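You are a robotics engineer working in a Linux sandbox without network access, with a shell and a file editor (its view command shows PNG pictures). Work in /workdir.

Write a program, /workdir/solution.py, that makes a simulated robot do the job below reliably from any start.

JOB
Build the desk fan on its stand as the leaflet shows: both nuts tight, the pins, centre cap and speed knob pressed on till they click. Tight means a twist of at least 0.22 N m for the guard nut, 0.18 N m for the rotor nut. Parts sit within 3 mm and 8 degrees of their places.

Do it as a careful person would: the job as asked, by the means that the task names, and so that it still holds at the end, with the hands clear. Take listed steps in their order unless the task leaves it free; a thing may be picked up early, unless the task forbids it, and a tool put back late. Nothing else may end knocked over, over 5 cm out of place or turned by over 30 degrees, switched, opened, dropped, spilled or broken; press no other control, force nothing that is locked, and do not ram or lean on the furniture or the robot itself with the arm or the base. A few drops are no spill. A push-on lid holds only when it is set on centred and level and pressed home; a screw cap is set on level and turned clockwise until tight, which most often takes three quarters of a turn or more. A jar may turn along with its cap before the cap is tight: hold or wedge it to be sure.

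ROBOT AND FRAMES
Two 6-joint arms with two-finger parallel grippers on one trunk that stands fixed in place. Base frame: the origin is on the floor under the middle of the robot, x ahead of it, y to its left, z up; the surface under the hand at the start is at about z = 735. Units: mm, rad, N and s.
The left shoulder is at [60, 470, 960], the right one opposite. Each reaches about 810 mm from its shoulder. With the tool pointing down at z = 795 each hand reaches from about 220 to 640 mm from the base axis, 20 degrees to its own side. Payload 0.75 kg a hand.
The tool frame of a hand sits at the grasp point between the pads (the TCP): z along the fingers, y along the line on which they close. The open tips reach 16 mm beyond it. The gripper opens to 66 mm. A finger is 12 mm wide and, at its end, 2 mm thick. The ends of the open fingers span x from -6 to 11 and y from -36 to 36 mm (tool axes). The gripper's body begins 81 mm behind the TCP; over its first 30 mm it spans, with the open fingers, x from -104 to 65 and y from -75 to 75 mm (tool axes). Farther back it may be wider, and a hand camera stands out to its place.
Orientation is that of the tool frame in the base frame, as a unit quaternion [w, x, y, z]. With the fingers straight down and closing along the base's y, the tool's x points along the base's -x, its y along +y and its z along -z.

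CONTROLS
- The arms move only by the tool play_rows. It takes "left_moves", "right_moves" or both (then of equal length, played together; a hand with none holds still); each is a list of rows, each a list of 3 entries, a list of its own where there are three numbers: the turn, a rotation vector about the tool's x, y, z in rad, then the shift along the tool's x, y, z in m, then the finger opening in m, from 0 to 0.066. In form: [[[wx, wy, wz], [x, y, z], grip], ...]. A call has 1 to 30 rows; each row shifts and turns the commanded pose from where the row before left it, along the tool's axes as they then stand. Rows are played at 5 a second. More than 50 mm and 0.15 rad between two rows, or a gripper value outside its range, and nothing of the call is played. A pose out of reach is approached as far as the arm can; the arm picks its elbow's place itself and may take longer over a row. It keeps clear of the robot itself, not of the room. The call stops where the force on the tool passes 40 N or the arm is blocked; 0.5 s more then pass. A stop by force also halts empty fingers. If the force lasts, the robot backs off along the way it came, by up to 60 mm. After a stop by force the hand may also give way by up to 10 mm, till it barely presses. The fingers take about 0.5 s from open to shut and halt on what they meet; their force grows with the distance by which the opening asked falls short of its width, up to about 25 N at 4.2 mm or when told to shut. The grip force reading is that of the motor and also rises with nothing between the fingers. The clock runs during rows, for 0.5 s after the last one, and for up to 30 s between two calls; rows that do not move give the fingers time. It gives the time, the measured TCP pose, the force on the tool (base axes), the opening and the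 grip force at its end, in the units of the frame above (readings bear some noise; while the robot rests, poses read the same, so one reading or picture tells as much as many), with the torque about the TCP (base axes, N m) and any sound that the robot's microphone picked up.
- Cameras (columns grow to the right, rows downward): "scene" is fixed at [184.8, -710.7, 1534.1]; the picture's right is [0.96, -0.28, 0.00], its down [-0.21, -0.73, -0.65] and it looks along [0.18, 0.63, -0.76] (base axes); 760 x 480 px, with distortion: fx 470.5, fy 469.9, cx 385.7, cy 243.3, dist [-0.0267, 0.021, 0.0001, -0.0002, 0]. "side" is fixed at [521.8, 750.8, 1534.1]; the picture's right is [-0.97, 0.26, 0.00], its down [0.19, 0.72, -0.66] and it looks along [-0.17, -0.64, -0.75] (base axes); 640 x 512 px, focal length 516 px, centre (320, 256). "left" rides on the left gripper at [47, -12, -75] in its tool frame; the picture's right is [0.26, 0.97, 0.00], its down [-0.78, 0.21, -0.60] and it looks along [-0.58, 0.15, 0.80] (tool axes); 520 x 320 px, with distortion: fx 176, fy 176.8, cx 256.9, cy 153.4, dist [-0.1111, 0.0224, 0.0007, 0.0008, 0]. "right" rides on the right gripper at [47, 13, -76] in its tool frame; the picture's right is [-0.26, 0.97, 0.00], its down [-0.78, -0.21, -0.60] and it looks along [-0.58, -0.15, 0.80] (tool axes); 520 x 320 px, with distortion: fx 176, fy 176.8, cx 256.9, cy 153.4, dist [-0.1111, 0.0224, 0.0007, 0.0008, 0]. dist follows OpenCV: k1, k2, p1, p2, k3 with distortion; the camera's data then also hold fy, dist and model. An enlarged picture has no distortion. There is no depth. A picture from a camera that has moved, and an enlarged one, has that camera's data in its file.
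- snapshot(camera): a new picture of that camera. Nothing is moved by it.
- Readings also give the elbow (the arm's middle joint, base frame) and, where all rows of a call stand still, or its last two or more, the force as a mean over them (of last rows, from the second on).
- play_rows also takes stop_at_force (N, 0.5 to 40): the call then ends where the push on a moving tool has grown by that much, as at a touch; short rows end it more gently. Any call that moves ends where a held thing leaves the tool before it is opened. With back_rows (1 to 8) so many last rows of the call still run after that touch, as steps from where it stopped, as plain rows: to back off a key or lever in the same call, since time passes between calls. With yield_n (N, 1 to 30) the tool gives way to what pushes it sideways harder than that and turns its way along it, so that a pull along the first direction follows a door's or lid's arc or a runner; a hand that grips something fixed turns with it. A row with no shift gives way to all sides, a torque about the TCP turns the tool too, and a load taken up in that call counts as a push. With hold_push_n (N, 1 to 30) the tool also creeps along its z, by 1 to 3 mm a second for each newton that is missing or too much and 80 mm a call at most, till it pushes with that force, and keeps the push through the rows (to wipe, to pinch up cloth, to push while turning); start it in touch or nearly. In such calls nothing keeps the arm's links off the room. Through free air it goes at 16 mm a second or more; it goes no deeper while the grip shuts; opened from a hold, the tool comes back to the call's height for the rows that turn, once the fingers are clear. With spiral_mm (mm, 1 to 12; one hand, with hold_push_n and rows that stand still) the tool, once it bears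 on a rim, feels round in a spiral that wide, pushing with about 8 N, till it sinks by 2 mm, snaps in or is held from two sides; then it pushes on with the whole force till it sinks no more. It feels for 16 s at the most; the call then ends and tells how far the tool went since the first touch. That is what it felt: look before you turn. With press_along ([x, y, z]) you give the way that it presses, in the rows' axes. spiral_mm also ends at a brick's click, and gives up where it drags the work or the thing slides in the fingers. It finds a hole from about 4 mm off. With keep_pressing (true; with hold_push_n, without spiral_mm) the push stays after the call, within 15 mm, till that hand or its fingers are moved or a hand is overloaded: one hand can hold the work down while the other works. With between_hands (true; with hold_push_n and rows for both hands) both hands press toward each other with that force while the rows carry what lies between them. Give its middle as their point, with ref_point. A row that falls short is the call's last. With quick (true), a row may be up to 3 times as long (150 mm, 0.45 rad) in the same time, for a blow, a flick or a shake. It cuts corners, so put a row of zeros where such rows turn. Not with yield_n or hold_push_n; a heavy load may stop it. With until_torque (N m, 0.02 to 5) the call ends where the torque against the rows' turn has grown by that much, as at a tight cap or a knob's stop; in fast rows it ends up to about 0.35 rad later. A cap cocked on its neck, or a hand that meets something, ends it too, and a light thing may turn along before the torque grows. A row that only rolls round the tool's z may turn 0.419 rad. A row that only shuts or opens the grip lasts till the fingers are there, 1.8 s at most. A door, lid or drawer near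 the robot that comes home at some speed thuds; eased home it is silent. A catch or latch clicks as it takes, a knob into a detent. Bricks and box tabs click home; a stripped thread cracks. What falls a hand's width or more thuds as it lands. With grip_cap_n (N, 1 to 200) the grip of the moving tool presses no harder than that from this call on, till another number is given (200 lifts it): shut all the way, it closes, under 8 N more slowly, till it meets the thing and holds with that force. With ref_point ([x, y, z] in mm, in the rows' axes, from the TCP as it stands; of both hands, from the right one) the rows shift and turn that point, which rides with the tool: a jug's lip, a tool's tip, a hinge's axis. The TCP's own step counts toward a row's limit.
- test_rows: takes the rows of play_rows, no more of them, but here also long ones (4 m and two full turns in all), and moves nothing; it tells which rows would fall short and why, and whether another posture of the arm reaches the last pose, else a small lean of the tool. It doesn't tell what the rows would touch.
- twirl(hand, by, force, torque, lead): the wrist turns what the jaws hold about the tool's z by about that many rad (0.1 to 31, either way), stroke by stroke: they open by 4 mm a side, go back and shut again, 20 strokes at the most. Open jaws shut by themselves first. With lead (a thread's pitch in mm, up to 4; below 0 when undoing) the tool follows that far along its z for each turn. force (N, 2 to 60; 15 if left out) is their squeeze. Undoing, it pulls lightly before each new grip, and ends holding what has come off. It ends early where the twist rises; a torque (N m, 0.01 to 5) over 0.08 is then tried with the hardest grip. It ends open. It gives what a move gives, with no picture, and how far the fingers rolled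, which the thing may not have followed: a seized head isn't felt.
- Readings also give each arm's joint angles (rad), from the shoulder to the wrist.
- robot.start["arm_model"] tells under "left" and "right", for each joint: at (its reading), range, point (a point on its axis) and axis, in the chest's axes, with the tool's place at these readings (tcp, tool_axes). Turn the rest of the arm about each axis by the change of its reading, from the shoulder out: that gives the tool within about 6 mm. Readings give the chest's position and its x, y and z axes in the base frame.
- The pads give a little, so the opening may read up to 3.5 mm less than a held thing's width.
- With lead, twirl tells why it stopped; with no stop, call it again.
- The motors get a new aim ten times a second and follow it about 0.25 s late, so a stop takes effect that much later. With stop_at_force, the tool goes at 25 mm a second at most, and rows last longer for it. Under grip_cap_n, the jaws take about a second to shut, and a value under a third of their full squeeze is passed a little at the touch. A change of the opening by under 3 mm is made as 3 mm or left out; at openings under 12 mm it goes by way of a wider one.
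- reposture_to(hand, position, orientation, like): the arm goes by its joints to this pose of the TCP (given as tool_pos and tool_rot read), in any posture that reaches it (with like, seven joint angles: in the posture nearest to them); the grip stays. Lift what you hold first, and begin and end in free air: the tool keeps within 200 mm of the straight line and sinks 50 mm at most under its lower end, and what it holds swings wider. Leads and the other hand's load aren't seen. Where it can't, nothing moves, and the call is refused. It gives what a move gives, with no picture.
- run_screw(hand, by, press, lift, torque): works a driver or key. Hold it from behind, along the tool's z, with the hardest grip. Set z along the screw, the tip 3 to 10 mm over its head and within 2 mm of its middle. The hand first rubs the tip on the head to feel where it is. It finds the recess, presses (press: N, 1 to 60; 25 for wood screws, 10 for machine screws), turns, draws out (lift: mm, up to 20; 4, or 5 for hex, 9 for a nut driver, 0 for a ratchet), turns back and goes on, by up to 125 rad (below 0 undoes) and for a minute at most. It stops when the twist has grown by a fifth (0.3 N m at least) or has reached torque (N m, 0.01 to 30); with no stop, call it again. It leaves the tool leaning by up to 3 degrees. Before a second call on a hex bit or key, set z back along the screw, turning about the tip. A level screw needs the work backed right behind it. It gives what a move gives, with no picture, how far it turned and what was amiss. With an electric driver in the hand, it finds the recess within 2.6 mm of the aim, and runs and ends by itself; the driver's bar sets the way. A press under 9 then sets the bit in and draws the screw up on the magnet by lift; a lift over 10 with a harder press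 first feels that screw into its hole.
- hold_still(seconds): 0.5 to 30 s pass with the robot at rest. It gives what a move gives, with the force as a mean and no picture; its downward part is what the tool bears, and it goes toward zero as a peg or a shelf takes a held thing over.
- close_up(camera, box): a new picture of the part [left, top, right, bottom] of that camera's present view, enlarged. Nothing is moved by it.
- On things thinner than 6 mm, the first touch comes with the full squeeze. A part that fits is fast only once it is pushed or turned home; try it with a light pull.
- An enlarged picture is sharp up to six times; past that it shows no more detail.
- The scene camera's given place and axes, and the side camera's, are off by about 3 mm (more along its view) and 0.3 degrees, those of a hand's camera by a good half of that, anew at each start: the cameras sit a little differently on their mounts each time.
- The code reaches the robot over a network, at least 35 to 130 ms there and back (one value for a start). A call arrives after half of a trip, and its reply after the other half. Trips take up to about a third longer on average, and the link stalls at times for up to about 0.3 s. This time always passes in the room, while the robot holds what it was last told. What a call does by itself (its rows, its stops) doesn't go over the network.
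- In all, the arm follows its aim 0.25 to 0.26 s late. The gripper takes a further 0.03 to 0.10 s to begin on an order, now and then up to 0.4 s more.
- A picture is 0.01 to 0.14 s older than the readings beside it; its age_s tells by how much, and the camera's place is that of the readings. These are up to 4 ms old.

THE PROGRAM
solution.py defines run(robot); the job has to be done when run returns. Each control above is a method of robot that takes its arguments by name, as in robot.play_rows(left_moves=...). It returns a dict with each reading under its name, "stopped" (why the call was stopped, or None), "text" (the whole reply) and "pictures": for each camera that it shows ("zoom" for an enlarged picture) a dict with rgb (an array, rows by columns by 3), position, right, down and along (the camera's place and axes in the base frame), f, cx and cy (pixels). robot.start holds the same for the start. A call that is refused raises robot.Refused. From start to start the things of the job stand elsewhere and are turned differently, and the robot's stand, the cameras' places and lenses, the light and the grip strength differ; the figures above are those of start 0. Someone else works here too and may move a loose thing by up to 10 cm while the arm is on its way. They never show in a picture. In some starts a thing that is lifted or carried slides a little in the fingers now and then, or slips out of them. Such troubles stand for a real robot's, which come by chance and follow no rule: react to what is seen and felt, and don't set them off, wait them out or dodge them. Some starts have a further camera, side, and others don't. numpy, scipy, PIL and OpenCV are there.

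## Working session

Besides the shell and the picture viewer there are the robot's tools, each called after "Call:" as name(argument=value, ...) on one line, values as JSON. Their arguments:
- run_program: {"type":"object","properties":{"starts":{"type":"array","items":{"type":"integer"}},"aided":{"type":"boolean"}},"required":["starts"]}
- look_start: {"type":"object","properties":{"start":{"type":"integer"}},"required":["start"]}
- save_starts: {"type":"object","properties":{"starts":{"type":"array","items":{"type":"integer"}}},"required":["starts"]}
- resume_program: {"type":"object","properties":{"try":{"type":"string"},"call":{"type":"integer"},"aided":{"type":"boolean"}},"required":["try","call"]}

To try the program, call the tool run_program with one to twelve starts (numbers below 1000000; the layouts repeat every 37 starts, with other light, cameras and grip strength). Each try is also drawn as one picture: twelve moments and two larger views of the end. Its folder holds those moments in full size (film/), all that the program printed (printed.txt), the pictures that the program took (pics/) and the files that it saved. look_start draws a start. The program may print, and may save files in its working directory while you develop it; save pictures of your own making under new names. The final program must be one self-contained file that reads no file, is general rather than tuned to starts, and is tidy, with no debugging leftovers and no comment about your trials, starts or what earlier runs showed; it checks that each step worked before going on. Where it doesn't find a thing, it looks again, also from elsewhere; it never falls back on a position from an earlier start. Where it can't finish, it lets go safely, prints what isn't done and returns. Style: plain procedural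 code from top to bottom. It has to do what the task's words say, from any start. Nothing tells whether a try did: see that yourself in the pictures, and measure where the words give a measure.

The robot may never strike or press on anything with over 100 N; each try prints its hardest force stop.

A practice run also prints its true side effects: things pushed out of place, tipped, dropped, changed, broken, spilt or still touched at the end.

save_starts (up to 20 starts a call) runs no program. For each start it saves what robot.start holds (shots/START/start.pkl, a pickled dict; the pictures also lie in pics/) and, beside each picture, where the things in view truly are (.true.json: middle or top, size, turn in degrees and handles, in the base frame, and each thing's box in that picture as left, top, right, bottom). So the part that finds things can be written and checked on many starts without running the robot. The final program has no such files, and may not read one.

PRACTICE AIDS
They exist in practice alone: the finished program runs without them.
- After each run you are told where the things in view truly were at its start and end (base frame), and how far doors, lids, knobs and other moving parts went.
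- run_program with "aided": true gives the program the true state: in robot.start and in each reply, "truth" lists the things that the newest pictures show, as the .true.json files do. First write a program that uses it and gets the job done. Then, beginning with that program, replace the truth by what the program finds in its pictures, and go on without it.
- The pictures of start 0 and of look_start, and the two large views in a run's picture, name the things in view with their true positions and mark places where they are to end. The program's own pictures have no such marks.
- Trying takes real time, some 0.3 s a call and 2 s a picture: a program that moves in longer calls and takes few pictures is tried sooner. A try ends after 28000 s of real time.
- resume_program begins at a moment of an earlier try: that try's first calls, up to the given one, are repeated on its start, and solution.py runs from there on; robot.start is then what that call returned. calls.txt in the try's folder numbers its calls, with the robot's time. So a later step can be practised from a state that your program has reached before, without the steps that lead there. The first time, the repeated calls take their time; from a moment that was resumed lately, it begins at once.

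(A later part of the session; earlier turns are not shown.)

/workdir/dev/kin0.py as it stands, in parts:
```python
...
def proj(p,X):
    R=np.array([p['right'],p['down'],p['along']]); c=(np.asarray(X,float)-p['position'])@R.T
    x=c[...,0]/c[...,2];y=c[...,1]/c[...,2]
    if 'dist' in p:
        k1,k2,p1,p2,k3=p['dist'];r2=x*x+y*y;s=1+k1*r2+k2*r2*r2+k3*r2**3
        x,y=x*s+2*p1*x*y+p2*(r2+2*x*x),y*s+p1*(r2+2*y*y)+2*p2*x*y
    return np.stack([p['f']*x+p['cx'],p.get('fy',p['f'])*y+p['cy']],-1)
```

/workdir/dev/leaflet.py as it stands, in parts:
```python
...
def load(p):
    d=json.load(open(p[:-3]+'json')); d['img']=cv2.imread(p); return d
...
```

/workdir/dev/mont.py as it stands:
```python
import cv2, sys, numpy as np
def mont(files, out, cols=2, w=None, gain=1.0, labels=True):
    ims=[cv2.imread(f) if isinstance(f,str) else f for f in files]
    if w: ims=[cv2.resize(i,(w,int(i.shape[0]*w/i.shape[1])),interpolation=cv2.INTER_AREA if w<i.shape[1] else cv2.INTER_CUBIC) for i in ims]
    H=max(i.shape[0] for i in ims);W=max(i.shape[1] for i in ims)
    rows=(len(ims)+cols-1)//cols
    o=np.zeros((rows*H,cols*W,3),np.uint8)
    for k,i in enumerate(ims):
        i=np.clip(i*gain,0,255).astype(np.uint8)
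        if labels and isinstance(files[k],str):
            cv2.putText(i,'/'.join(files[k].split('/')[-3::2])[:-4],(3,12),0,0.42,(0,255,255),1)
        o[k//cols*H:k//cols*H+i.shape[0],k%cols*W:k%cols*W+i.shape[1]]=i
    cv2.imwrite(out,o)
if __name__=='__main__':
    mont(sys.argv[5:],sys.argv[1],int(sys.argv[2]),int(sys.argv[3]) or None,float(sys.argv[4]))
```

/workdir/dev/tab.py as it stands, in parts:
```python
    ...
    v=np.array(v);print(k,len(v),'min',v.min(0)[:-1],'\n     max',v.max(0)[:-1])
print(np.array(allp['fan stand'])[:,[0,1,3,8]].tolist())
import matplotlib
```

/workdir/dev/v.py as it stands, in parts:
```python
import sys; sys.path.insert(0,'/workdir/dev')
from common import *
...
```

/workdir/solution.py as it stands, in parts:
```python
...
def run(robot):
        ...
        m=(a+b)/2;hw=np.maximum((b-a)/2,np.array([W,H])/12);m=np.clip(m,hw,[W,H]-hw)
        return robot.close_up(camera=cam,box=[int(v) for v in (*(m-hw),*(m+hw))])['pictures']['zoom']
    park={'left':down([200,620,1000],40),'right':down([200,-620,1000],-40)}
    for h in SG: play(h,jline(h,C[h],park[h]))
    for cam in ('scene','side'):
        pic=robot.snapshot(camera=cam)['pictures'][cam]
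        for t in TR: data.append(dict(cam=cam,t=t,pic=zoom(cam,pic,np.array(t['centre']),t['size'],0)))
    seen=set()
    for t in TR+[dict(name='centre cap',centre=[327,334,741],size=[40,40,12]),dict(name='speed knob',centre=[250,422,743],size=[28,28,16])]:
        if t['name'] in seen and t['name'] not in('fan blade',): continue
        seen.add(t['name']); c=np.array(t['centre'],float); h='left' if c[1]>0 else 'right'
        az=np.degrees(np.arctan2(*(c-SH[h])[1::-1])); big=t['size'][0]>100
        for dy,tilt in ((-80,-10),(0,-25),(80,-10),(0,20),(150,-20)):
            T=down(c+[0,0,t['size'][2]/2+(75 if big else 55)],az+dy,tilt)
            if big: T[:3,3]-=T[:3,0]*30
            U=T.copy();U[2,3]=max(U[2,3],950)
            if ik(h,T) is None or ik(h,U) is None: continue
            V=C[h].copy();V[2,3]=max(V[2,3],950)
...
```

View /workdir/view/a.png

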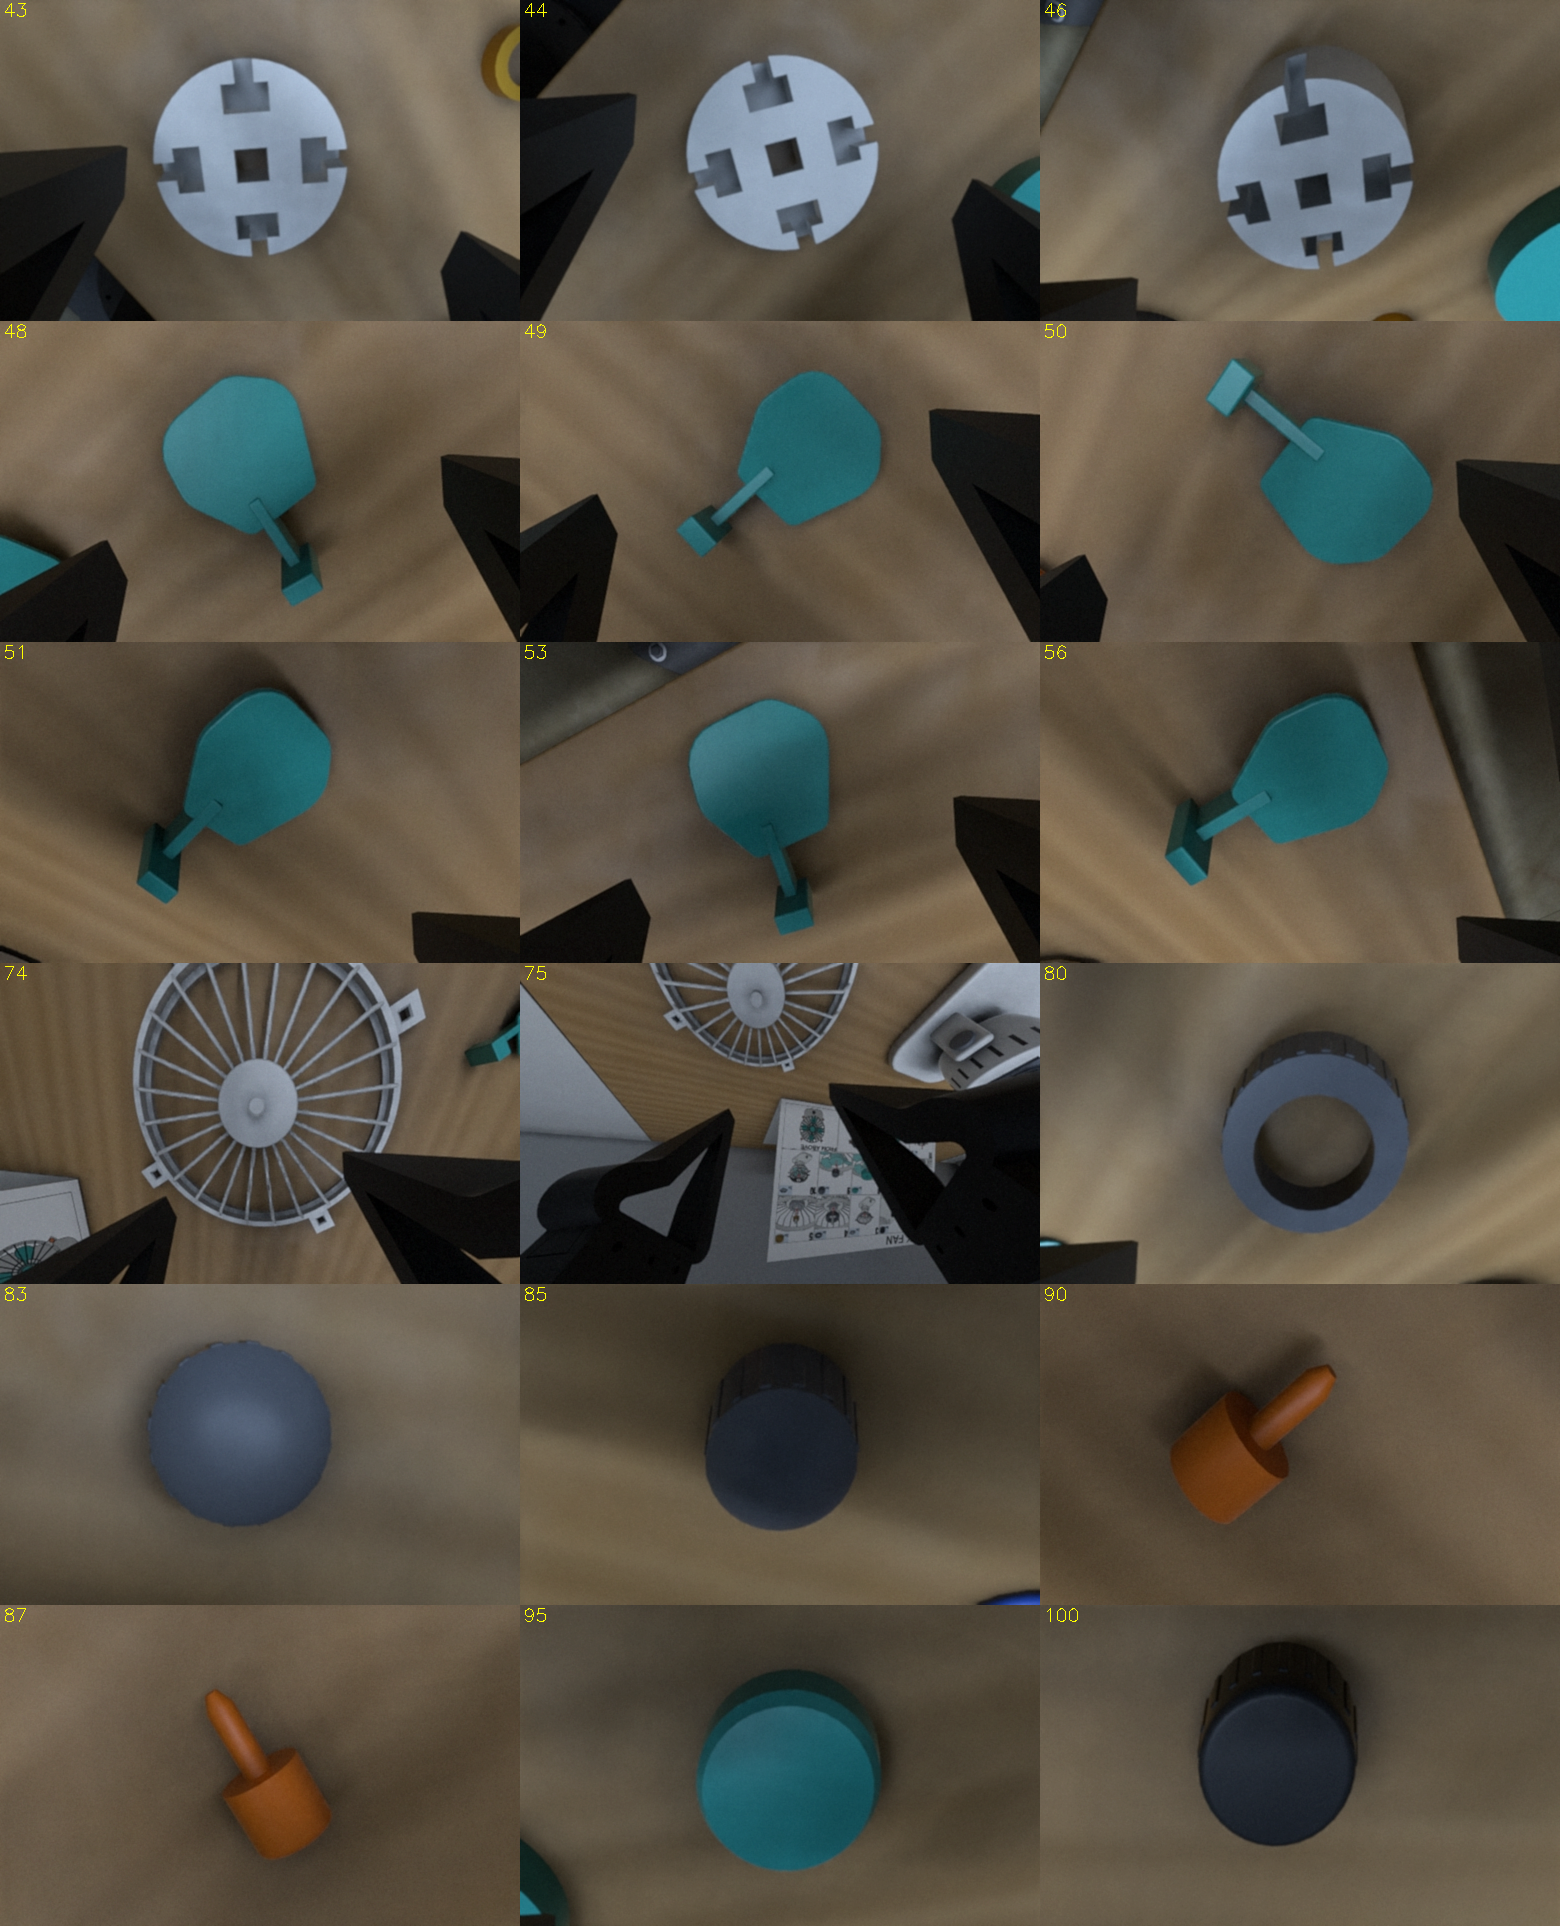

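```bash
mkdir -p /workdir/dev/src; cd /workdir/dev/src; cat > 10_geometry.py <<'EOF'
# ---------------------------------------------------------------- poses (4 x 4, mm)

def rot(vector):
    return cv2.Rodrigues(np.array(vector, float))[0]


def rotvec(R):
    return Rotation.from_matrix(R[:3, :3]).as_rotvec()


def frame(p=(0, 0, 0), R=np.eye(3)):
    T = np.eye(4)
    T[:3, :3], T[:3, 3] = R, p
    return T


def upright(x=0.0, y=0.0, z=0.0, yaw=0.0):
    return frame((x, y, z), rot((0, 0, yaw)))


def inv(T):
    return frame(-T[:3, :3].T @ T[:3, 3], T[:3, :3].T)


def apply(T, points):
    return np.asarray(points, float) @ T[:3, :3].T + T[:3, 3]


def moved(T, shift):
    return frame(T[:3, 3] + shift, T[:3, :3])


def nudged(T, step):
    """T shifted by step[:3] and turned about its own origin by step[3:], both in the outer axes."""
    return frame(T[:3, 3] + step[:3], rot(step[3:]) @ T[:3, :3])


def gap(A, B):
    """The step that nudges A to B."""
    return np.r_[B[:3, 3] - A[:3, 3], rotvec(B[:3, :3] @ A[:3, :3].T)]


def unit(v):
    return v / np.maximum(norm(v, axis=-1, keepdims=True), 1e-9)


def wrap(angle, period=2 * PI):
    return (angle + period / 2) % period - period / 2


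def yaw_of(T):
    return np.arctan2(T[1, 0] - T[0, 1], T[0, 0] + T[1, 1])


def lean_of(T):
    return np.arccos(np.clip(T[2, 2], -1, 1))


def spread(mm, deg):
    """The covariance of a pose from its standard deviations along and about the outer axes."""
    return np.diag(np.r_[np.ones(3) * mm, np.ones(3) * deg * DEG] ** 2)


def carried(cov, arm):
    """The covariance of a pose that rides at the end of the vector arm."""
    A = np.eye(6)
    A[:3, 3:] = np.cross(np.eye(3), arm).T
    return A @ cov @ A.T


EOF
cat > 20_shapes.py <<'EOF'
# ---------------------------------------------------------------- shapes: edges to look for, solids that hide them

def new_shape():
    return {"edges": np.zeros((0, 7)), "tubes": np.zeros((0, 10)), "blocks": []}


def circle(r, z, n=48, x=0.0, y=0.0):
    a = np.arange(n) * 2 * PI / n
    return np.c_[x + r * np.cos(a), y + r * np.sin(a), np.full(n, float(z))]


def rectangle(x0, x1, y0, y1, z):
    return np.array([[x0, y0, z], [x1, y0, z], [x1, y1, z], [x0, y1, z]], float)


def add_edges(shape, a, b, weight=1.0):
    a, b = np.atleast_2d(a), np.atleast_2d(b)
    shape["edges"] = np.r_[shape["edges"], np.c_[a, b, np.full(len(a), weight)]]


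def add_loop(shape, points, weight=1.0):
    add_edges(shape, points, np.roll(points, -1, 0), weight)


def add_tube(shape, a, b, r, r_end=None, bore=0.0, weight=1.0):
    """A round solid from a to b; its outline is found anew for each viewpoint."""
    shape["tubes"] = np.r_[shape["tubes"], [[*a, *b, r, r if r_end is None else r_end, bore, weight]]]


def add_disc(shape, z0, z1, r, bore=0.0, x=0.0, y=0.0, weight=1.0, rims=(1.0, 1.0)):
    add_tube(shape, (x, y, z0), (x, y, z1), r, bore=bore, weight=weight)
    for z, w in zip((z0, z1), rims):
        for radius in (r, bore):
            if w * radius > 0:
                add_loop(shape, circle(radius, z, 96 if r > 40 else 40, x, y), w * weight)


def add_block(shape, outline, rise, weights=(1.0, 1.0, 1.0)):
    """A convex prism; the weights are those of its foot, side and top edges."""
    top = outline + rise
    for w, a, b in zip(weights, (outline, outline, top), (np.roll(outline, -1, 0), top, np.roll(top, -1, 0))):
        if w > 0:
            add_edges(shape, a, b, w)
    up = unit(np.cross(outline - outline.mean(0), np.roll(outline, -1, 0) - outline).sum(0))
    normals = np.r_[unit(np.cross(np.roll(outline, -1, 0) - outline, rise)), [up, up]]
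    on_face = np.r_[outline, [outline[0], top[0]]]
    normals *= np.sign(((on_face - (outline + top).mean(0) / 2) * normals).sum(1))[:, None]
    shape["blocks"].append(np.c_[normals, (normals * on_face).sum(1)])


def joined(*placed):
    """One shape from pairs of a shape and its pose."""
    whole = new_shape()
    for shape, T in placed:
        for key in ("edges", "tubes"):
            rows = shape[key]
            whole[key] = np.r_[whole[key], np.c_[apply(T, rows[:, :3]), apply(T, rows[:, 3:6]), rows[:, 6:]]]
        for planes in shape["blocks"]:
            normals = planes[:, :3] @ T[:3, :3].T
            whole["blocks"].append(np.c_[normals, planes[:, 3] + normals @ T[:3, 3]])
    return whole


def repeated(shape, n, first=0.0):
    return joined(*[(shape, upright(yaw=first + k * 2 * PI / n)) for k in range(n)])


def outline_from(shape, eye):
    """The shape's edges together with the outlines of its tubes as seen from eye."""
    t = shape["tubes"]
    axis = unit(t[:, 3:6] - t[:, :3])
    out = eye - t[:, :3]
    ahead = (out * axis).sum(1, keepdims=True)
    out = out - ahead * axis
    r_at_eye = t[:, 6:7] + (t[:, 7:8] - t[:, 6:7]) * ahead / norm(t[:, 3:6] - t[:, :3], axis=1, keepdims=True)
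    cos = r_at_eye / np.maximum(norm(out, axis=1, keepdims=True), 1e-6)
    weight = t[:, 9:10] * (abs(cos) < 1)
    sides = []
    for sign in (-1, 1):
        n = cos * unit(out) + sign * np.sqrt(np.maximum(1 - cos ** 2, 0)) * np.cross(axis, unit(out))
        sides.append(np.c_[t[:, :3] + n * t[:, 6:7], t[:, 3:6] + n * t[:, 7:8], weight])
    return np.concatenate([shape["edges"]] + sides)


def hidden(shape, points, eye, grow=-0.2):
    """Which points the shape's solids, grown by so many mm, hide from eye."""
    ray = eye - points
    out = np.zeros(len(points), bool)
    with np.errstate(all="ignore"):
        for planes in shape["blocks"]:
            rate = ray @ planes[:, :3].T
            t = (planes[:, 3] + grow - points @ planes[:, :3].T) / rate
            out |= np.where(rate < 0, t, 0).max(1, initial=0) < np.where(rate >= 0, t, 1).min(1, initial=1)
        t = shape["tubes"]
        axis, length = unit(t[:, 3:6] - t[:, :3]), norm(t[:, 3:6] - t[:, :3], axis=1)
        along, rate = points @ axis.T - (t[:, :3] * axis).sum(1), ray @ axis.T
        ends = (-grow - along) / rate, (length + grow - along) / rate
        a = (ray ** 2).sum(1)[:, None] - rate ** 2
        b = ((points * ray).sum(1)[:, None] - ray @ t[:, :3].T - along * rate) / a
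        c = (points ** 2).sum(1)[:, None] - 2 * points @ t[:, :3].T + (t[:, :3] ** 2).sum(1) - along ** 2
        half = np.sqrt(b ** 2 - (c - (t[:, 6:8].min(1) + grow) ** 2) / a)
        enter = np.maximum(np.maximum(np.minimum(*ends), -b - half), 0)
        leave = np.minimum(np.minimum(np.maximum(*ends), -b + half), 1)
        half = np.sqrt(b ** 2 - (c - (t[:, 8] - grow) ** 2) / a)
        through = (t[:, 8] > 0) & (enter > -b - half) & (leave < -b + half)
    return out | ((enter < leave) & ~through).any(1)


EOF
cat > 30_fitting.py <<'EOF'
# ---------------------------------------------------------------- fitting a shape's edges to pictures

def view_of(picture, pose=None):
    """A picture with its camera's pose (x right, y down, z along the view)."""
    if pose is None:
        axes = np.array([picture["right"], picture["down"], picture["along"]], float).T
        pose = frame(picture["position"], Rotation.from_matrix(axes).as_matrix())
    return {"rgb": picture["rgb"], "pose": pose, "f": picture["f"], "dist": picture.get("dist"),
            "centre": np.array([picture["cx"], picture["cy"]]) - 0.5, "size": np.array(picture["rgb"].shape[1::-1])}


def project(view, points):
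    c = apply(inv(view["pose"]), points)
    xy = c[..., :2] / np.maximum(c[..., 2:], 5.0)
    if view["dist"] is not None:
        r2 = np.minimum((xy ** 2).sum(-1, keepdims=True), 4.0)
        xy = xy * (1 + view["dist"][0] * r2 + view["dist"][1] * r2 ** 2)
    return xy * view["f"] + view["centre"]


def in_view(view, uv, border=3):
    return ((uv > border) & (uv < view["size"] - 1 - border)).all(-1)


def rays(view, uv):
    xy = (np.asarray(uv, float) - view["centre"]) / view["f"]
    return np.concatenate([xy, np.ones_like(xy[..., :1])], -1) @ view["pose"][:3, :3].T


def on_level(view, uv, z):
    eye, d = view["pose"][:3, 3], rays(view, uv)
    return eye + d * (z - eye[2]) / d[..., 2:]


def gradients(view):
    """Colour gradients of the picture's logarithm, and the strength that mere grain reaches."""
    if "gx" not in view:
        image = cv2.GaussianBlur(np.log(view["rgb"].astype(np.float32) + 40), (0, 0), 0.9)
        view["gx"] = cv2.Scharr(image, -1, 1, 0) / 32
        view["gy"] = cv2.Scharr(image, -1, 0, 1) / 32
        view["grain"] = max(float(np.percentile(norm(view["gx"][::3, ::3], axis=2), 40)), 0.003)
    return view["gx"], view["gy"], view["grain"]


def edge_distances(view):
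    """For each of eight directions, every pixel's distance to the nearest edge of about that direction."""
    if "distance" not in view:
        gx, gy, grain = gradients(view)
        xx, yy, xy = (gx * gx).sum(2), (gy * gy).sum(2), (gx * gy).sum(2)
        angle = 0.5 * np.arctan2(2 * xy, xx - yy)
        strength = np.minimum(np.sqrt(xx + yy) / grain, 300) * 100
        edges = cv2.Canny((strength * np.cos(angle)).astype(np.int16), (strength * np.sin(angle)).astype(np.int16),
                          330, 600, L2gradient=True) > 0
        view["distance"] = np.array([
            cv2.distanceTransform(np.uint8(~(edges & (abs(wrap(angle - k * PI / 8, PI)) < 0.36))), cv2.DIST_L2, 3)
            for k in range(8)])
    return view["distance"]


def sample(shape, X, view, screen=None, spacing=5.0, most=700):
    """Points on the shape's visible edges: place and direction in the shape's frame, and weight."""
    eye = apply(inv(X), view["pose"][:3, 3])
    edges = outline_from(shape, eye)
    a, b = project(view, apply(X, edges[:, :3])), project(view, apply(X, edges[:, 3:6]))
    near = ((np.maximum(a, b) > 0) & (np.minimum(a, b) < view["size"])).all(1) & (edges[:, 6] > 0)
    length = np.minimum(norm(a - b, axis=1), 800) * near * np.sqrt(edges[:, 6])
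    total = np.cumsum(length)
    marks = np.arange(spacing / 2, total[-1], max(spacing, total[-1] / (3 * most)))
    index = np.searchsorted(total, marks)
    share = (1 - (total[index] - marks) / length[index])[:, None]
    points = edges[index, :3] * (1 - share) + edges[index, 3:6] * share
    outer = apply(X, points)
    keep = np.flatnonzero(in_view(view, project(view, outer)) & (apply(inv(view["pose"]), outer)[:, 2] > 20))
    keep = keep[~hidden(shape, points[keep], eye)]
    if screen is not None:
        keep = keep[~hidden(screen, outer[keep], view["pose"][:3, 3], 0.3)]
    keep = keep[np.linspace(0, len(keep) - 1, min(most, len(keep))).astype(int)]
    index = index[keep]
    return {"P": points[keep], "D": unit(edges[index, 3:6] - edges[index, :3]), "w": np.sqrt(edges[index, 6]),
            "index": index, "share": share[keep]}


def imaged(marks, X, view):
    """Where the sampled points fall in the picture, their edges' normals, and how a nudge of X moves them."""
    points = apply(X, marks["P"])
    c = apply(inv(view["pose"]), points)
    depth = np.maximum(c[:, 2], 5.0)
    A = (np.eye(2, 3) - (c[:, :2] / depth[:, None])[:, :, None] * [0, 0, 1]) @ view["pose"][:3, :3].T
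    A *= (view["f"] / depth)[:, None, None]
    tangent = unit(np.einsum("nij,nj->ni", A, marks["D"] @ X[:3, :3].T))
    J = np.concatenate([A, np.cross((points - X[:3, 3])[:, None], A)], 2)
    return c[:, :2] / depth[:, None] * view["f"] + view["centre"], tangent[:, ::-1] * [1, -1], J


def nearest_edges(view, uv, normal, reach):
    """The offset of the likeliest edge along each normal, and how clear it is (0 to 1)."""
    gx, gy, grain = gradients(view)
    d = np.arange(-reach - 1, reach + 1.01, 0.5)
    slope = 0
    for aside in (-1.5, 0, 1.5):
        at = np.float32(uv[:, None] + d[:, None] * normal[:, None] + aside * (normal[:, ::-1] * [1, -1])[:, None])
        slope = slope + sum(cv2.remap(g, at, None, cv2.INTER_LINEAR) * normal[:, k, None, None]
                            for k, g in enumerate((gx, gy))) / 3
    g = cv2.GaussianBlur(norm(slope, axis=2), (3, 1), 0)
    before, here, after = g[:, :-2], g[:, 1:-1], g[:, 2:]
    clear = here ** 3 / (here ** 3 + (3.5 * grain) ** 3) * ((here >= before) & (here > after))
    k = (clear * here ** 0.3 * np.exp(-(d[1:-1] / reach) ** 2 * 1.5)).argmax(1)
    n = np.arange(len(uv))
    bend = np.minimum(before[n, k] - 2 * here[n, k] + after[n, k], -1e-9)
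    return d[1:-1][k] + np.clip(0.25 * (before[n, k] - after[n, k]) / bend, -0.5, 0.5), clear[n, k]


def search(shape, X, cov, views, screen=None, tries=1500):
    """The pose near X, within cov, whose edges lie closest to edges in the pictures."""
    random = np.random.default_rng(0)
    seen = [(view, sample(shape, X, view, screen, 4.0, 260 // len(views))) for view in views]
    seen = [(view, marks) for view, marks in seen if len(marks["w"]) > 3]
    if not seen:
        return X
    root = np.linalg.cholesky(cov + 1e-12 * np.eye(6))
    best, cloud = np.zeros(6), np.eye(6)
    for turn in range(6):
        z = best + random.standard_normal((tries * (3 if turn == 0 else 1), 6)) @ np.linalg.cholesky(cloud).T
        z[0] = best
        Y = nudged(X, root @ best)
        score, weight = 0, 0
        for view, marks in seen:
            uv, normal, J = imaged(marks, Y, view)
            shift = np.float32(J @ root).reshape(-1, 6) @ np.float32(z - best).T
            blur = np.clip(0.22 * np.sqrt((shift[:, :100] ** 2).mean()), 1.3, 9.0)
            u = np.clip(np.float32(uv[:, :1] + 0.5) + shift[0::2], 0, view["size"][0] - 1).astype(np.int32)
            v = np.clip(np.float32(uv[:, 1:] + 0.5) + shift[1::2], 0, view["size"][1] - 1).astype(np.int32)
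            way = np.round(np.arctan2(normal[:, 1], normal[:, 0]) * 8 / PI).astype(int) % 8
            distance = edge_distances(view)[way[:, None], v, u]
            score = score + marks["w"] @ (1 / (1 + (distance / blur) ** 2))
            weight += marks["w"].sum()
        order = np.argsort(0.002 * (z ** 2).sum(1) - score / weight)
        best = z[order[0]]
        away = z[order[:40]] - best
        cloud = 0.6 * away.T @ away / 40 + 0.04 * cloud
    return nudged(X, root @ best)


def refine(shape, X, prior, cov, views, screen=None, reaches=(5, 4, 3, 2.5, 2.5, 2.5)):
    """Least squares on the edge offsets. Gives the pose, its covariance and the share of the edges found."""
    stiffness = np.linalg.inv(cov + 1e-12 * np.eye(6))
    H, found, count = stiffness, 0.0, 0.0
    for turn, reach in enumerate(reaches):
        if turn in (0, 3):
            seen = [(view, sample(shape, X, view, screen)) for view in views]
        H, pull, found, count = stiffness.copy(), stiffness @ gap(X, prior), 0.0, 0.0
        for view, marks in seen:
            if len(marks["w"]):
                uv, normal, J = imaged(marks, X, view)
                J = np.einsum("ni,nij->nj", normal, J)
                offset, clear = nearest_edges(view, uv, normal, reach)
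                w = marks["w"] * clear / (1 + (offset / (0.3 * reach)) ** 2) ** 2
                H += (J.T * w) @ J / EDGE_NOISE ** 2
                pull += (J.T * w) @ offset / EDGE_NOISE ** 2
                found += marks["w"] @ (clear * (abs(offset) < 1.3))
                count += marks["w"].sum()
        X = nudged(X, np.linalg.solve(H, pull))
    return {"pose": X, "cov": np.linalg.inv(H), "match": found / max(count, 10.0), "count": count}


def fit(shape, X, cov, views, screen=None):
    """The better of the fits begun at X and at what a wide search finds."""
    fits = [refine(shape, Y, X, cov, views, screen) for Y in (X, search(shape, X, cov, views, screen))]
    return max(fits, key=lambda f: f["match"])


EOF
cat > 00_head.py <<'EOF'
"""Builds the desk fan as its leaflet shows."""
import itertools

import cv2
import numpy as np
from numpy.linalg import norm
from scipy.spatial.transform import Rotation

PI, DEG = np.pi, np.pi / 180
EDGE_NOISE = 1.0  # px


EOF
cd ..; cat > lib.py <<'EOF'
import glob as _g, sys as _s
_s.path.insert(0,'/workdir/dev')
for _f in sorted(_g.glob('/workdir/dev/src/*.py')): exec(compile(open(_f).read(),_f,'exec'))
import pickle, json, time
from mont import mont
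np.set_printoptions(precision=2,suppress=True,linewidth=200)
def draw(view, items, screen=None, scale=1, gain=1.2, text=None):
    im=np.clip(view['rgb'][:,:,::-1]*gain,0,255).astype(np.uint8)
    if scale!=1: im=cv2.resize(im,None,fx=scale,fy=scale,interpolation=cv2.INTER_CUBIC)
    im=np.ascontiguousarray(im)
    for k,(shape,X) in enumerate(items):
        m=sample(shape,X,view,screen,4.0,1500)
        if not len(m['w']): continue
        uv,n,J=imaged(m,X,view);off,cl=nearest_edges(view,uv,n,2.5)
        for p,ok in zip((uv+0.5)*scale-0.5,(cl>0.5)&(abs(off)<1.3)):
            cv2.circle(im,tuple(int(v) for v in np.round(p*16)),10,((0,255,0),(255,255,0),(0,255,255))[k%3] if ok else (0,0,255),-1,cv2.LINE_AA,4)
    if text: cv2.putText(im,text,(3,14),0,0.45,(0,255,255),1)
    return im
EOF
cat > pmodels.py <<'EOF'
from lib import *
O=np.eye(4)
def rr(x,y0,y1,r,z,n=4):
    pts=[]
    for k,(cx,cy) in enumerate(((x-r,y1-r),(-x+r,y1-r),(-x+r,y0+r),(x-r,y0+r))):
        for a in np.linspace(0,PI/2,n+1)+k*PI/2: pts.append([cx+r*np.cos(a),cy+r*np.sin(a),z])
    return np.array(pts)
def m_stand(p):
    s=new_shape()
    add_block(s,rr(p['bx'],p['by0'],p['by1'],p['br'],p['bz0']),(0,0,p['bz1']-p['bz0']),(1,0,1))
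    add_disc(s,p['mz0'],p['mz1'],p['mr'],rims=(0,1))
    add_block(s,rectangle(-p['sq'],p['sq'],-p['sq'],p['sq'],p['sz0']),(0,0,p['sz1']-p['sz0']),(2,2,2))
    add_disc(s,p['sz1'],p['cz'],p['cr'],rims=(0,1),weight=2)
    add_disc(s,p['cz'],p['qz0'],p['nr'],rims=(0,0),weight=2)
    add_block(s,rectangle(-p['q'],p['q'],-p['q'],p['q'],p['qz0']),(0,0,p['qz1']-p['qz0']),(1,2,1))
    add_disc(s,p['qz1'],p['tz']-1,p['tr'],rims=(0,0),weight=2); add_loop(s,circle(p['tr1'],p['tz'],24),2)
    add_disc(s,p['pz0'],p['pz1'],p['pr'],y=p['py'],weight=3)
    for sg in (-1,1):
        add_block(s,rectangle(sg*p['yx0'],sg*p['yx1'],-p['yy'],p['yy'],p['pz0']),(0,0,p['yz']-p['pz0']),(0,0.5,0.5))
        add_tube(s,(sg*p['yx1'],0,p['kz']),(sg*p['kx'],0,p['kz']),p['kr'])
        add_loop(s,circle(p['kr'],sg*p['kx'],24)[:,[2,0,1]]+[0,0,p['kz']],2)
    v=new_shape();add_loop(v,rectangle(-p['vw'],p['vw'],p['vz0'],p['vz1'],p['vr'])[:,[2,0,1]])
    return joined((s,O),(repeated(v,int(p['_vn']),p['va']*DEG),O))
def m_lug(p,z0,z1):
    l=new_shape()
    add_block(l,rectangle(p['ro'],p['l1'],-p['lw'],p['lw'],z0),(0,0,z1-z0),(0,0,0))
    for z in (z0,z1):
        r=rectangle(p['ro'],p['l1'],-p['lw'],p['lw'],z); add_edges(l,r[:3],r[1:],3)
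    r=rectangle(p['ro'],p['l1'],-p['lw'],p['lw'],z0)[1:3]; add_edges(l,r,r+[0,0,z1-z0],3)
    add_loop(l,rectangle(p['lh']-p['hw'],p['lh']+p['hw'],-p['hw'],p['hw'],z1),3)
    return repeated(l,4,PI/4)
def m_rear(p):
    s=new_shape()
    add_disc(s,p['rz0'],p['rz1'],p['ro'],p['ri'])
    add_tube(s,(0,0,0),(0,0,p['pz']),p['pr'],bore=p['sq']*1.3);add_loop(s,circle(p['pr'],p['pz']))
    add_loop(s,rectangle(-p['sq'],p['sq'],-p['sq'],p['sq'],p['pz']),3)
    w=new_shape()
    add_tube(w,(p['pr'],0,p['w0z']),(p['w1r'],0,p['w1z']),p['wr'],weight=0.3);add_tube(w,(p['w1r'],0,p['w1z']),(p['w2r'],0,p['rz0']),p['wr'],weight=0.3)
    return joined((s,O),(repeated(w,24,p['wa']*DEG),O),(m_lug(p,p['lz0'],p['rz1']),O))
def m_front(p):
    s=new_shape()
    add_disc(s,p['rz0'],p['rz1'],p['ro'],p['ri'])
    add_disc(s,p['sz0'],p['rz0'],p['so'],p['si'],rims=(1,0))
    add_disc(s,p['hz0'],p['hz1'],p['hr'],rims=(0.5,1),weight=2);add_disc(s,p['hz1'],p['gz'],p['gr'],weight=2)
    w=new_shape()
    add_tube(w,(p['hr'],0,p['w0z']),(p['w1r'],0,p['w1z']),p['wr'],weight=0.3);add_tube(w,(p['w1r'],0,p['w1z']),(p['w2r'],0,p['rz1']),p['wr'],weight=0.3)
    return joined((s,O),(repeated(w,24,p['wa']*DEG),O),(m_lug(p,p['rz0'],p['lz1']),O))
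def m_ring(p):
    s=new_shape();add_disc(s,0,p['h'],p['r'],p.get('ri',0));return s
def m_cover(p):
    s=new_shape();add_disc(s,0,p['h'],p['r']);add_loop(s,circle(p['ri'],p['h'],24),2);return s
def m_cham(p):
    s=new_shape();add_disc(s,0,p['h0'],p['r'],rims=(1,p['_w']));add_tube(s,(0,0,p['h0']),(0,0,p['h']),p['r'],p['r1']);add_loop(s,circle(p['r1'],p['h']));return s
def m_hub(p):
    s=new_shape();add_disc(s,0,p['h'],p['r'],rims=(1,0));add_loop(s,rectangle(-p['sq'],p['sq'],-p['sq'],p['sq'],p['h']),2)
    t=new_shape();e=np.sqrt(p['r']**2-p['n']**2)
    o=np.array([[e,-p['n']],[p['x1'],-p['n']],[p['x1'],-p['w']],[p['x0'],-p['w']],[p['x0'],p['w']],[p['x1'],p['w']],[p['x1'],p['n']],[e,p['n']]])
    a=np.linspace(np.arcsin(p['n']/p['r']),PI/2-np.arcsin(p['n']/p['r']),10)[1:]
    o=np.c_[np.r_[o,np.c_[np.cos(a),np.sin(a)]*p['r']],np.full(17,p['h'])];add_edges(t,o[:-1],o[1:],1.5)
    f=np.array([[e,-p['n'],p['h']],[e,-p['n'],p['fz']],[e,p['n'],p['fz']],[e,p['n'],p['h']]]);add_edges(t,f[:-1],f[1:])
    return joined((s,O),(repeated(t,4),O))
def m_pin(p):
    s=new_shape();add_disc(s,0,p['h'],p['r']);add_disc(s,p['z1'],0,p['sr'],rims=(0,0));add_tube(s,(0,0,p['z0']),(0,0,p['z1']),p['tr'],p['sr']);add_loop(s,circle(p['tr'],p['z0'],12));return s
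def m_blade(p):
    s=new_shape()
    add_block(s,rectangle(-p['rx'],p['rx'],-p['ry'],p['ry'],0),(0,0,p['rz']),(2,2,2))
    add_block(s,rectangle(p['rx'],p['wx'],-p['wy'],p['wy'],p['wz0']),(0,0,p['wz1']-p['wz0']),(0.5,0.5,1))
    o=np.array([[p[f'x{i}'],p[f'y{i}'],-p['t']] for i in range(int(p['_n']))]);b=new_shape();add_block(b,o,(0,0,2*p['t']),(1,0,1))
    return joined((s,O),(b,frame((0,0,p['pz']),rot((p['pa']*DEG,0,0)))))
MOD={'fan stand':(m_stand,dict(bx=68,by0=-135,by1=65,br=30,bz0=2,bz1=18,mz0=60,mz1=95,mr=35,sq=17,sz0=96,sz1=99,cz=110,cr=15,nr=5,qz0=119,qz1=136,q=4,tz=167,tr=4,tr1=3,pz0=20,pz1=30,pr=3,py=-112,yx0=37,yx1=47,yy=13,yz=70,kz=57,kx=50,kr=8,vw=1.2,vz0=68,vz1=86,vr=35.3,va=0,_vn=16)),
'rear guard':(m_rear,dict(rz0=32,rz1=44.5,ro=91,ri=86,pz=3,pr=34,sq=17.5,w0z=1.5,w1r=76,w1z=3,w2r=88,wr=1,wa=7.5,l1=111,lw=9,lh=101,hw=3.5,lz0=37)),
'front guard':(m_front,dict(rz0=4,rz1=12,ro=91,ri=86,sz0=0,so=85.5,si=83,hz0=46,hz1=60,hr=22,gz=67,gr=5,w0z=48,w1r=72,w1z=40,w2r=88,wr=1,wa=7.5,l1=111,lw=9,lh=101,hw=3.5,lz1=9)),
'brass spacer':(m_ring,dict(h=10,r=10,ri=6.3)),'guard nut':(m_ring,dict(h=12,r=25,ri=16)),'hub cover':(m_cover,dict(h=15,r=26,ri=4.5)),
'rotor nut':(m_cham,dict(h0=16,h=19,r=14,r1=10,_w=1)),'centre cap':(m_cham,dict(h0=8,h=11,r=18,r1=16.5,_w=1)),'speed knob':(m_cham,dict(h0=15,h=16,r=13,r1=12,_w=0)),
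'rotor hub':(m_hub,dict(h=18,r=26,sq=4.5,n=2.2,x0=13.5,x1=21,w=6,fz=4)),
'guard pin':(m_pin,dict(h=12,r=6.5,sr=2.2,z0=-14,z1=-11,tr=1)),
'fan blade':(m_blade,dict(rx=3,ry=5.5,rz=26,wx=27,wy=1.5,wz0=2,wz1=12,t=1,pz=9,pa=20,_n=10,**{f'{c}{i}':v for i,xy in enumerate([(21,-9),(36,-20),(45,-21),(54,-17),(60,-4),(60,6),(53,19),(45,21),(38,20),(21,9)]) for c,v in zip('xy',xy)}))}
import os
if os.path.exists('/workdir/dev/params.json'):
    for k,v in json.load(open('/workdir/dev/params.json')).items(): MOD[k][1].update({a:b for a,b in v.items() if a in MOD[k][1]})
def pose0(t):
    n=t['name'];c=np.array(t['centre'],float);y=t.get('yaw',0)*DEG
    X=upright(c[0],c[1],735,y)
    if n=='fan stand': X=X@upright(0,35)
    if n=='fan blade': X=X@upright(-29,0)
    if n=='guard pin': X=frame((c[0],c[1],741.5),rot((0,0,y))@rot((0,91*DEG,0)))@upright(0,0,1)
    return X
EOF
cat > ov.py <<'EOF'
from pmodels import *
D=pickle.load(open('/workdir/runs/006_start0/views.pkl','rb'))
ims=[]
for i in map(int,sys.argv[1:]) if (sys:=__import__('sys')) else 0:
    d=D[i];v=view_of(d['pic']);f,p=MOD[d['t']['name']];s=f(p);X=pose0(d['t'])
    t=time.time()
    if d['cam'] in('scene','side'): r=fit(s,X,spread([4,4,0.5],[.2,.2,1]),[v])
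    else: r=fit(s,X,spread(4,1)+carried(spread(3,2.5),X[:3,3]-d['T'][:3,3]),[v])
    print(i,'%.2f'%r['match'],gap(X,r['pose'])*[1,1,1,57,57,57],'%.2f'%(time.time()-t))
    im=draw(v,[(s,r['pose'])],text=str(i),scale=640/v['size'][0]);ims.append(im[:512])
mont(ims,'/workdir/view/a.png',3)
EOF
python3 ov.py 0 16 17 9 25 6 23 22 13
```

```text
0 0.54 [ 1.7   0.83 -0.33 -0.   -0.1   0.11] 0.22
16 0.52 [-0.62  2.93 -0.45 -0.02 -0.15  0.73] 0.17
17 0.48 [-0.86  3.29  0.72 -0.11 -0.04 -0.89] 0.18
9 0.58 [ 3.09  0.76 -0.41 -0.1  -0.33 -0.5 ] 0.19
25 0.51 [-0.51  2.68 -0.65  0.02 -0.02  0.55] 0.18
6 0.52 [-3.01  1.32  0.1  -0.02  0.04 -0.47] 0.14
23 0.65 [ 1.89  0.19  0.04 -0.02  0.01 -2.68] 0.12
22 0.65 [-5.66  3.93 -0.02 -0.01  0.04 -0.32] 0.12
13 0.66 [ 2.39  1.77 -0.02 -0.01 -0.   -0.46] 0.11
```

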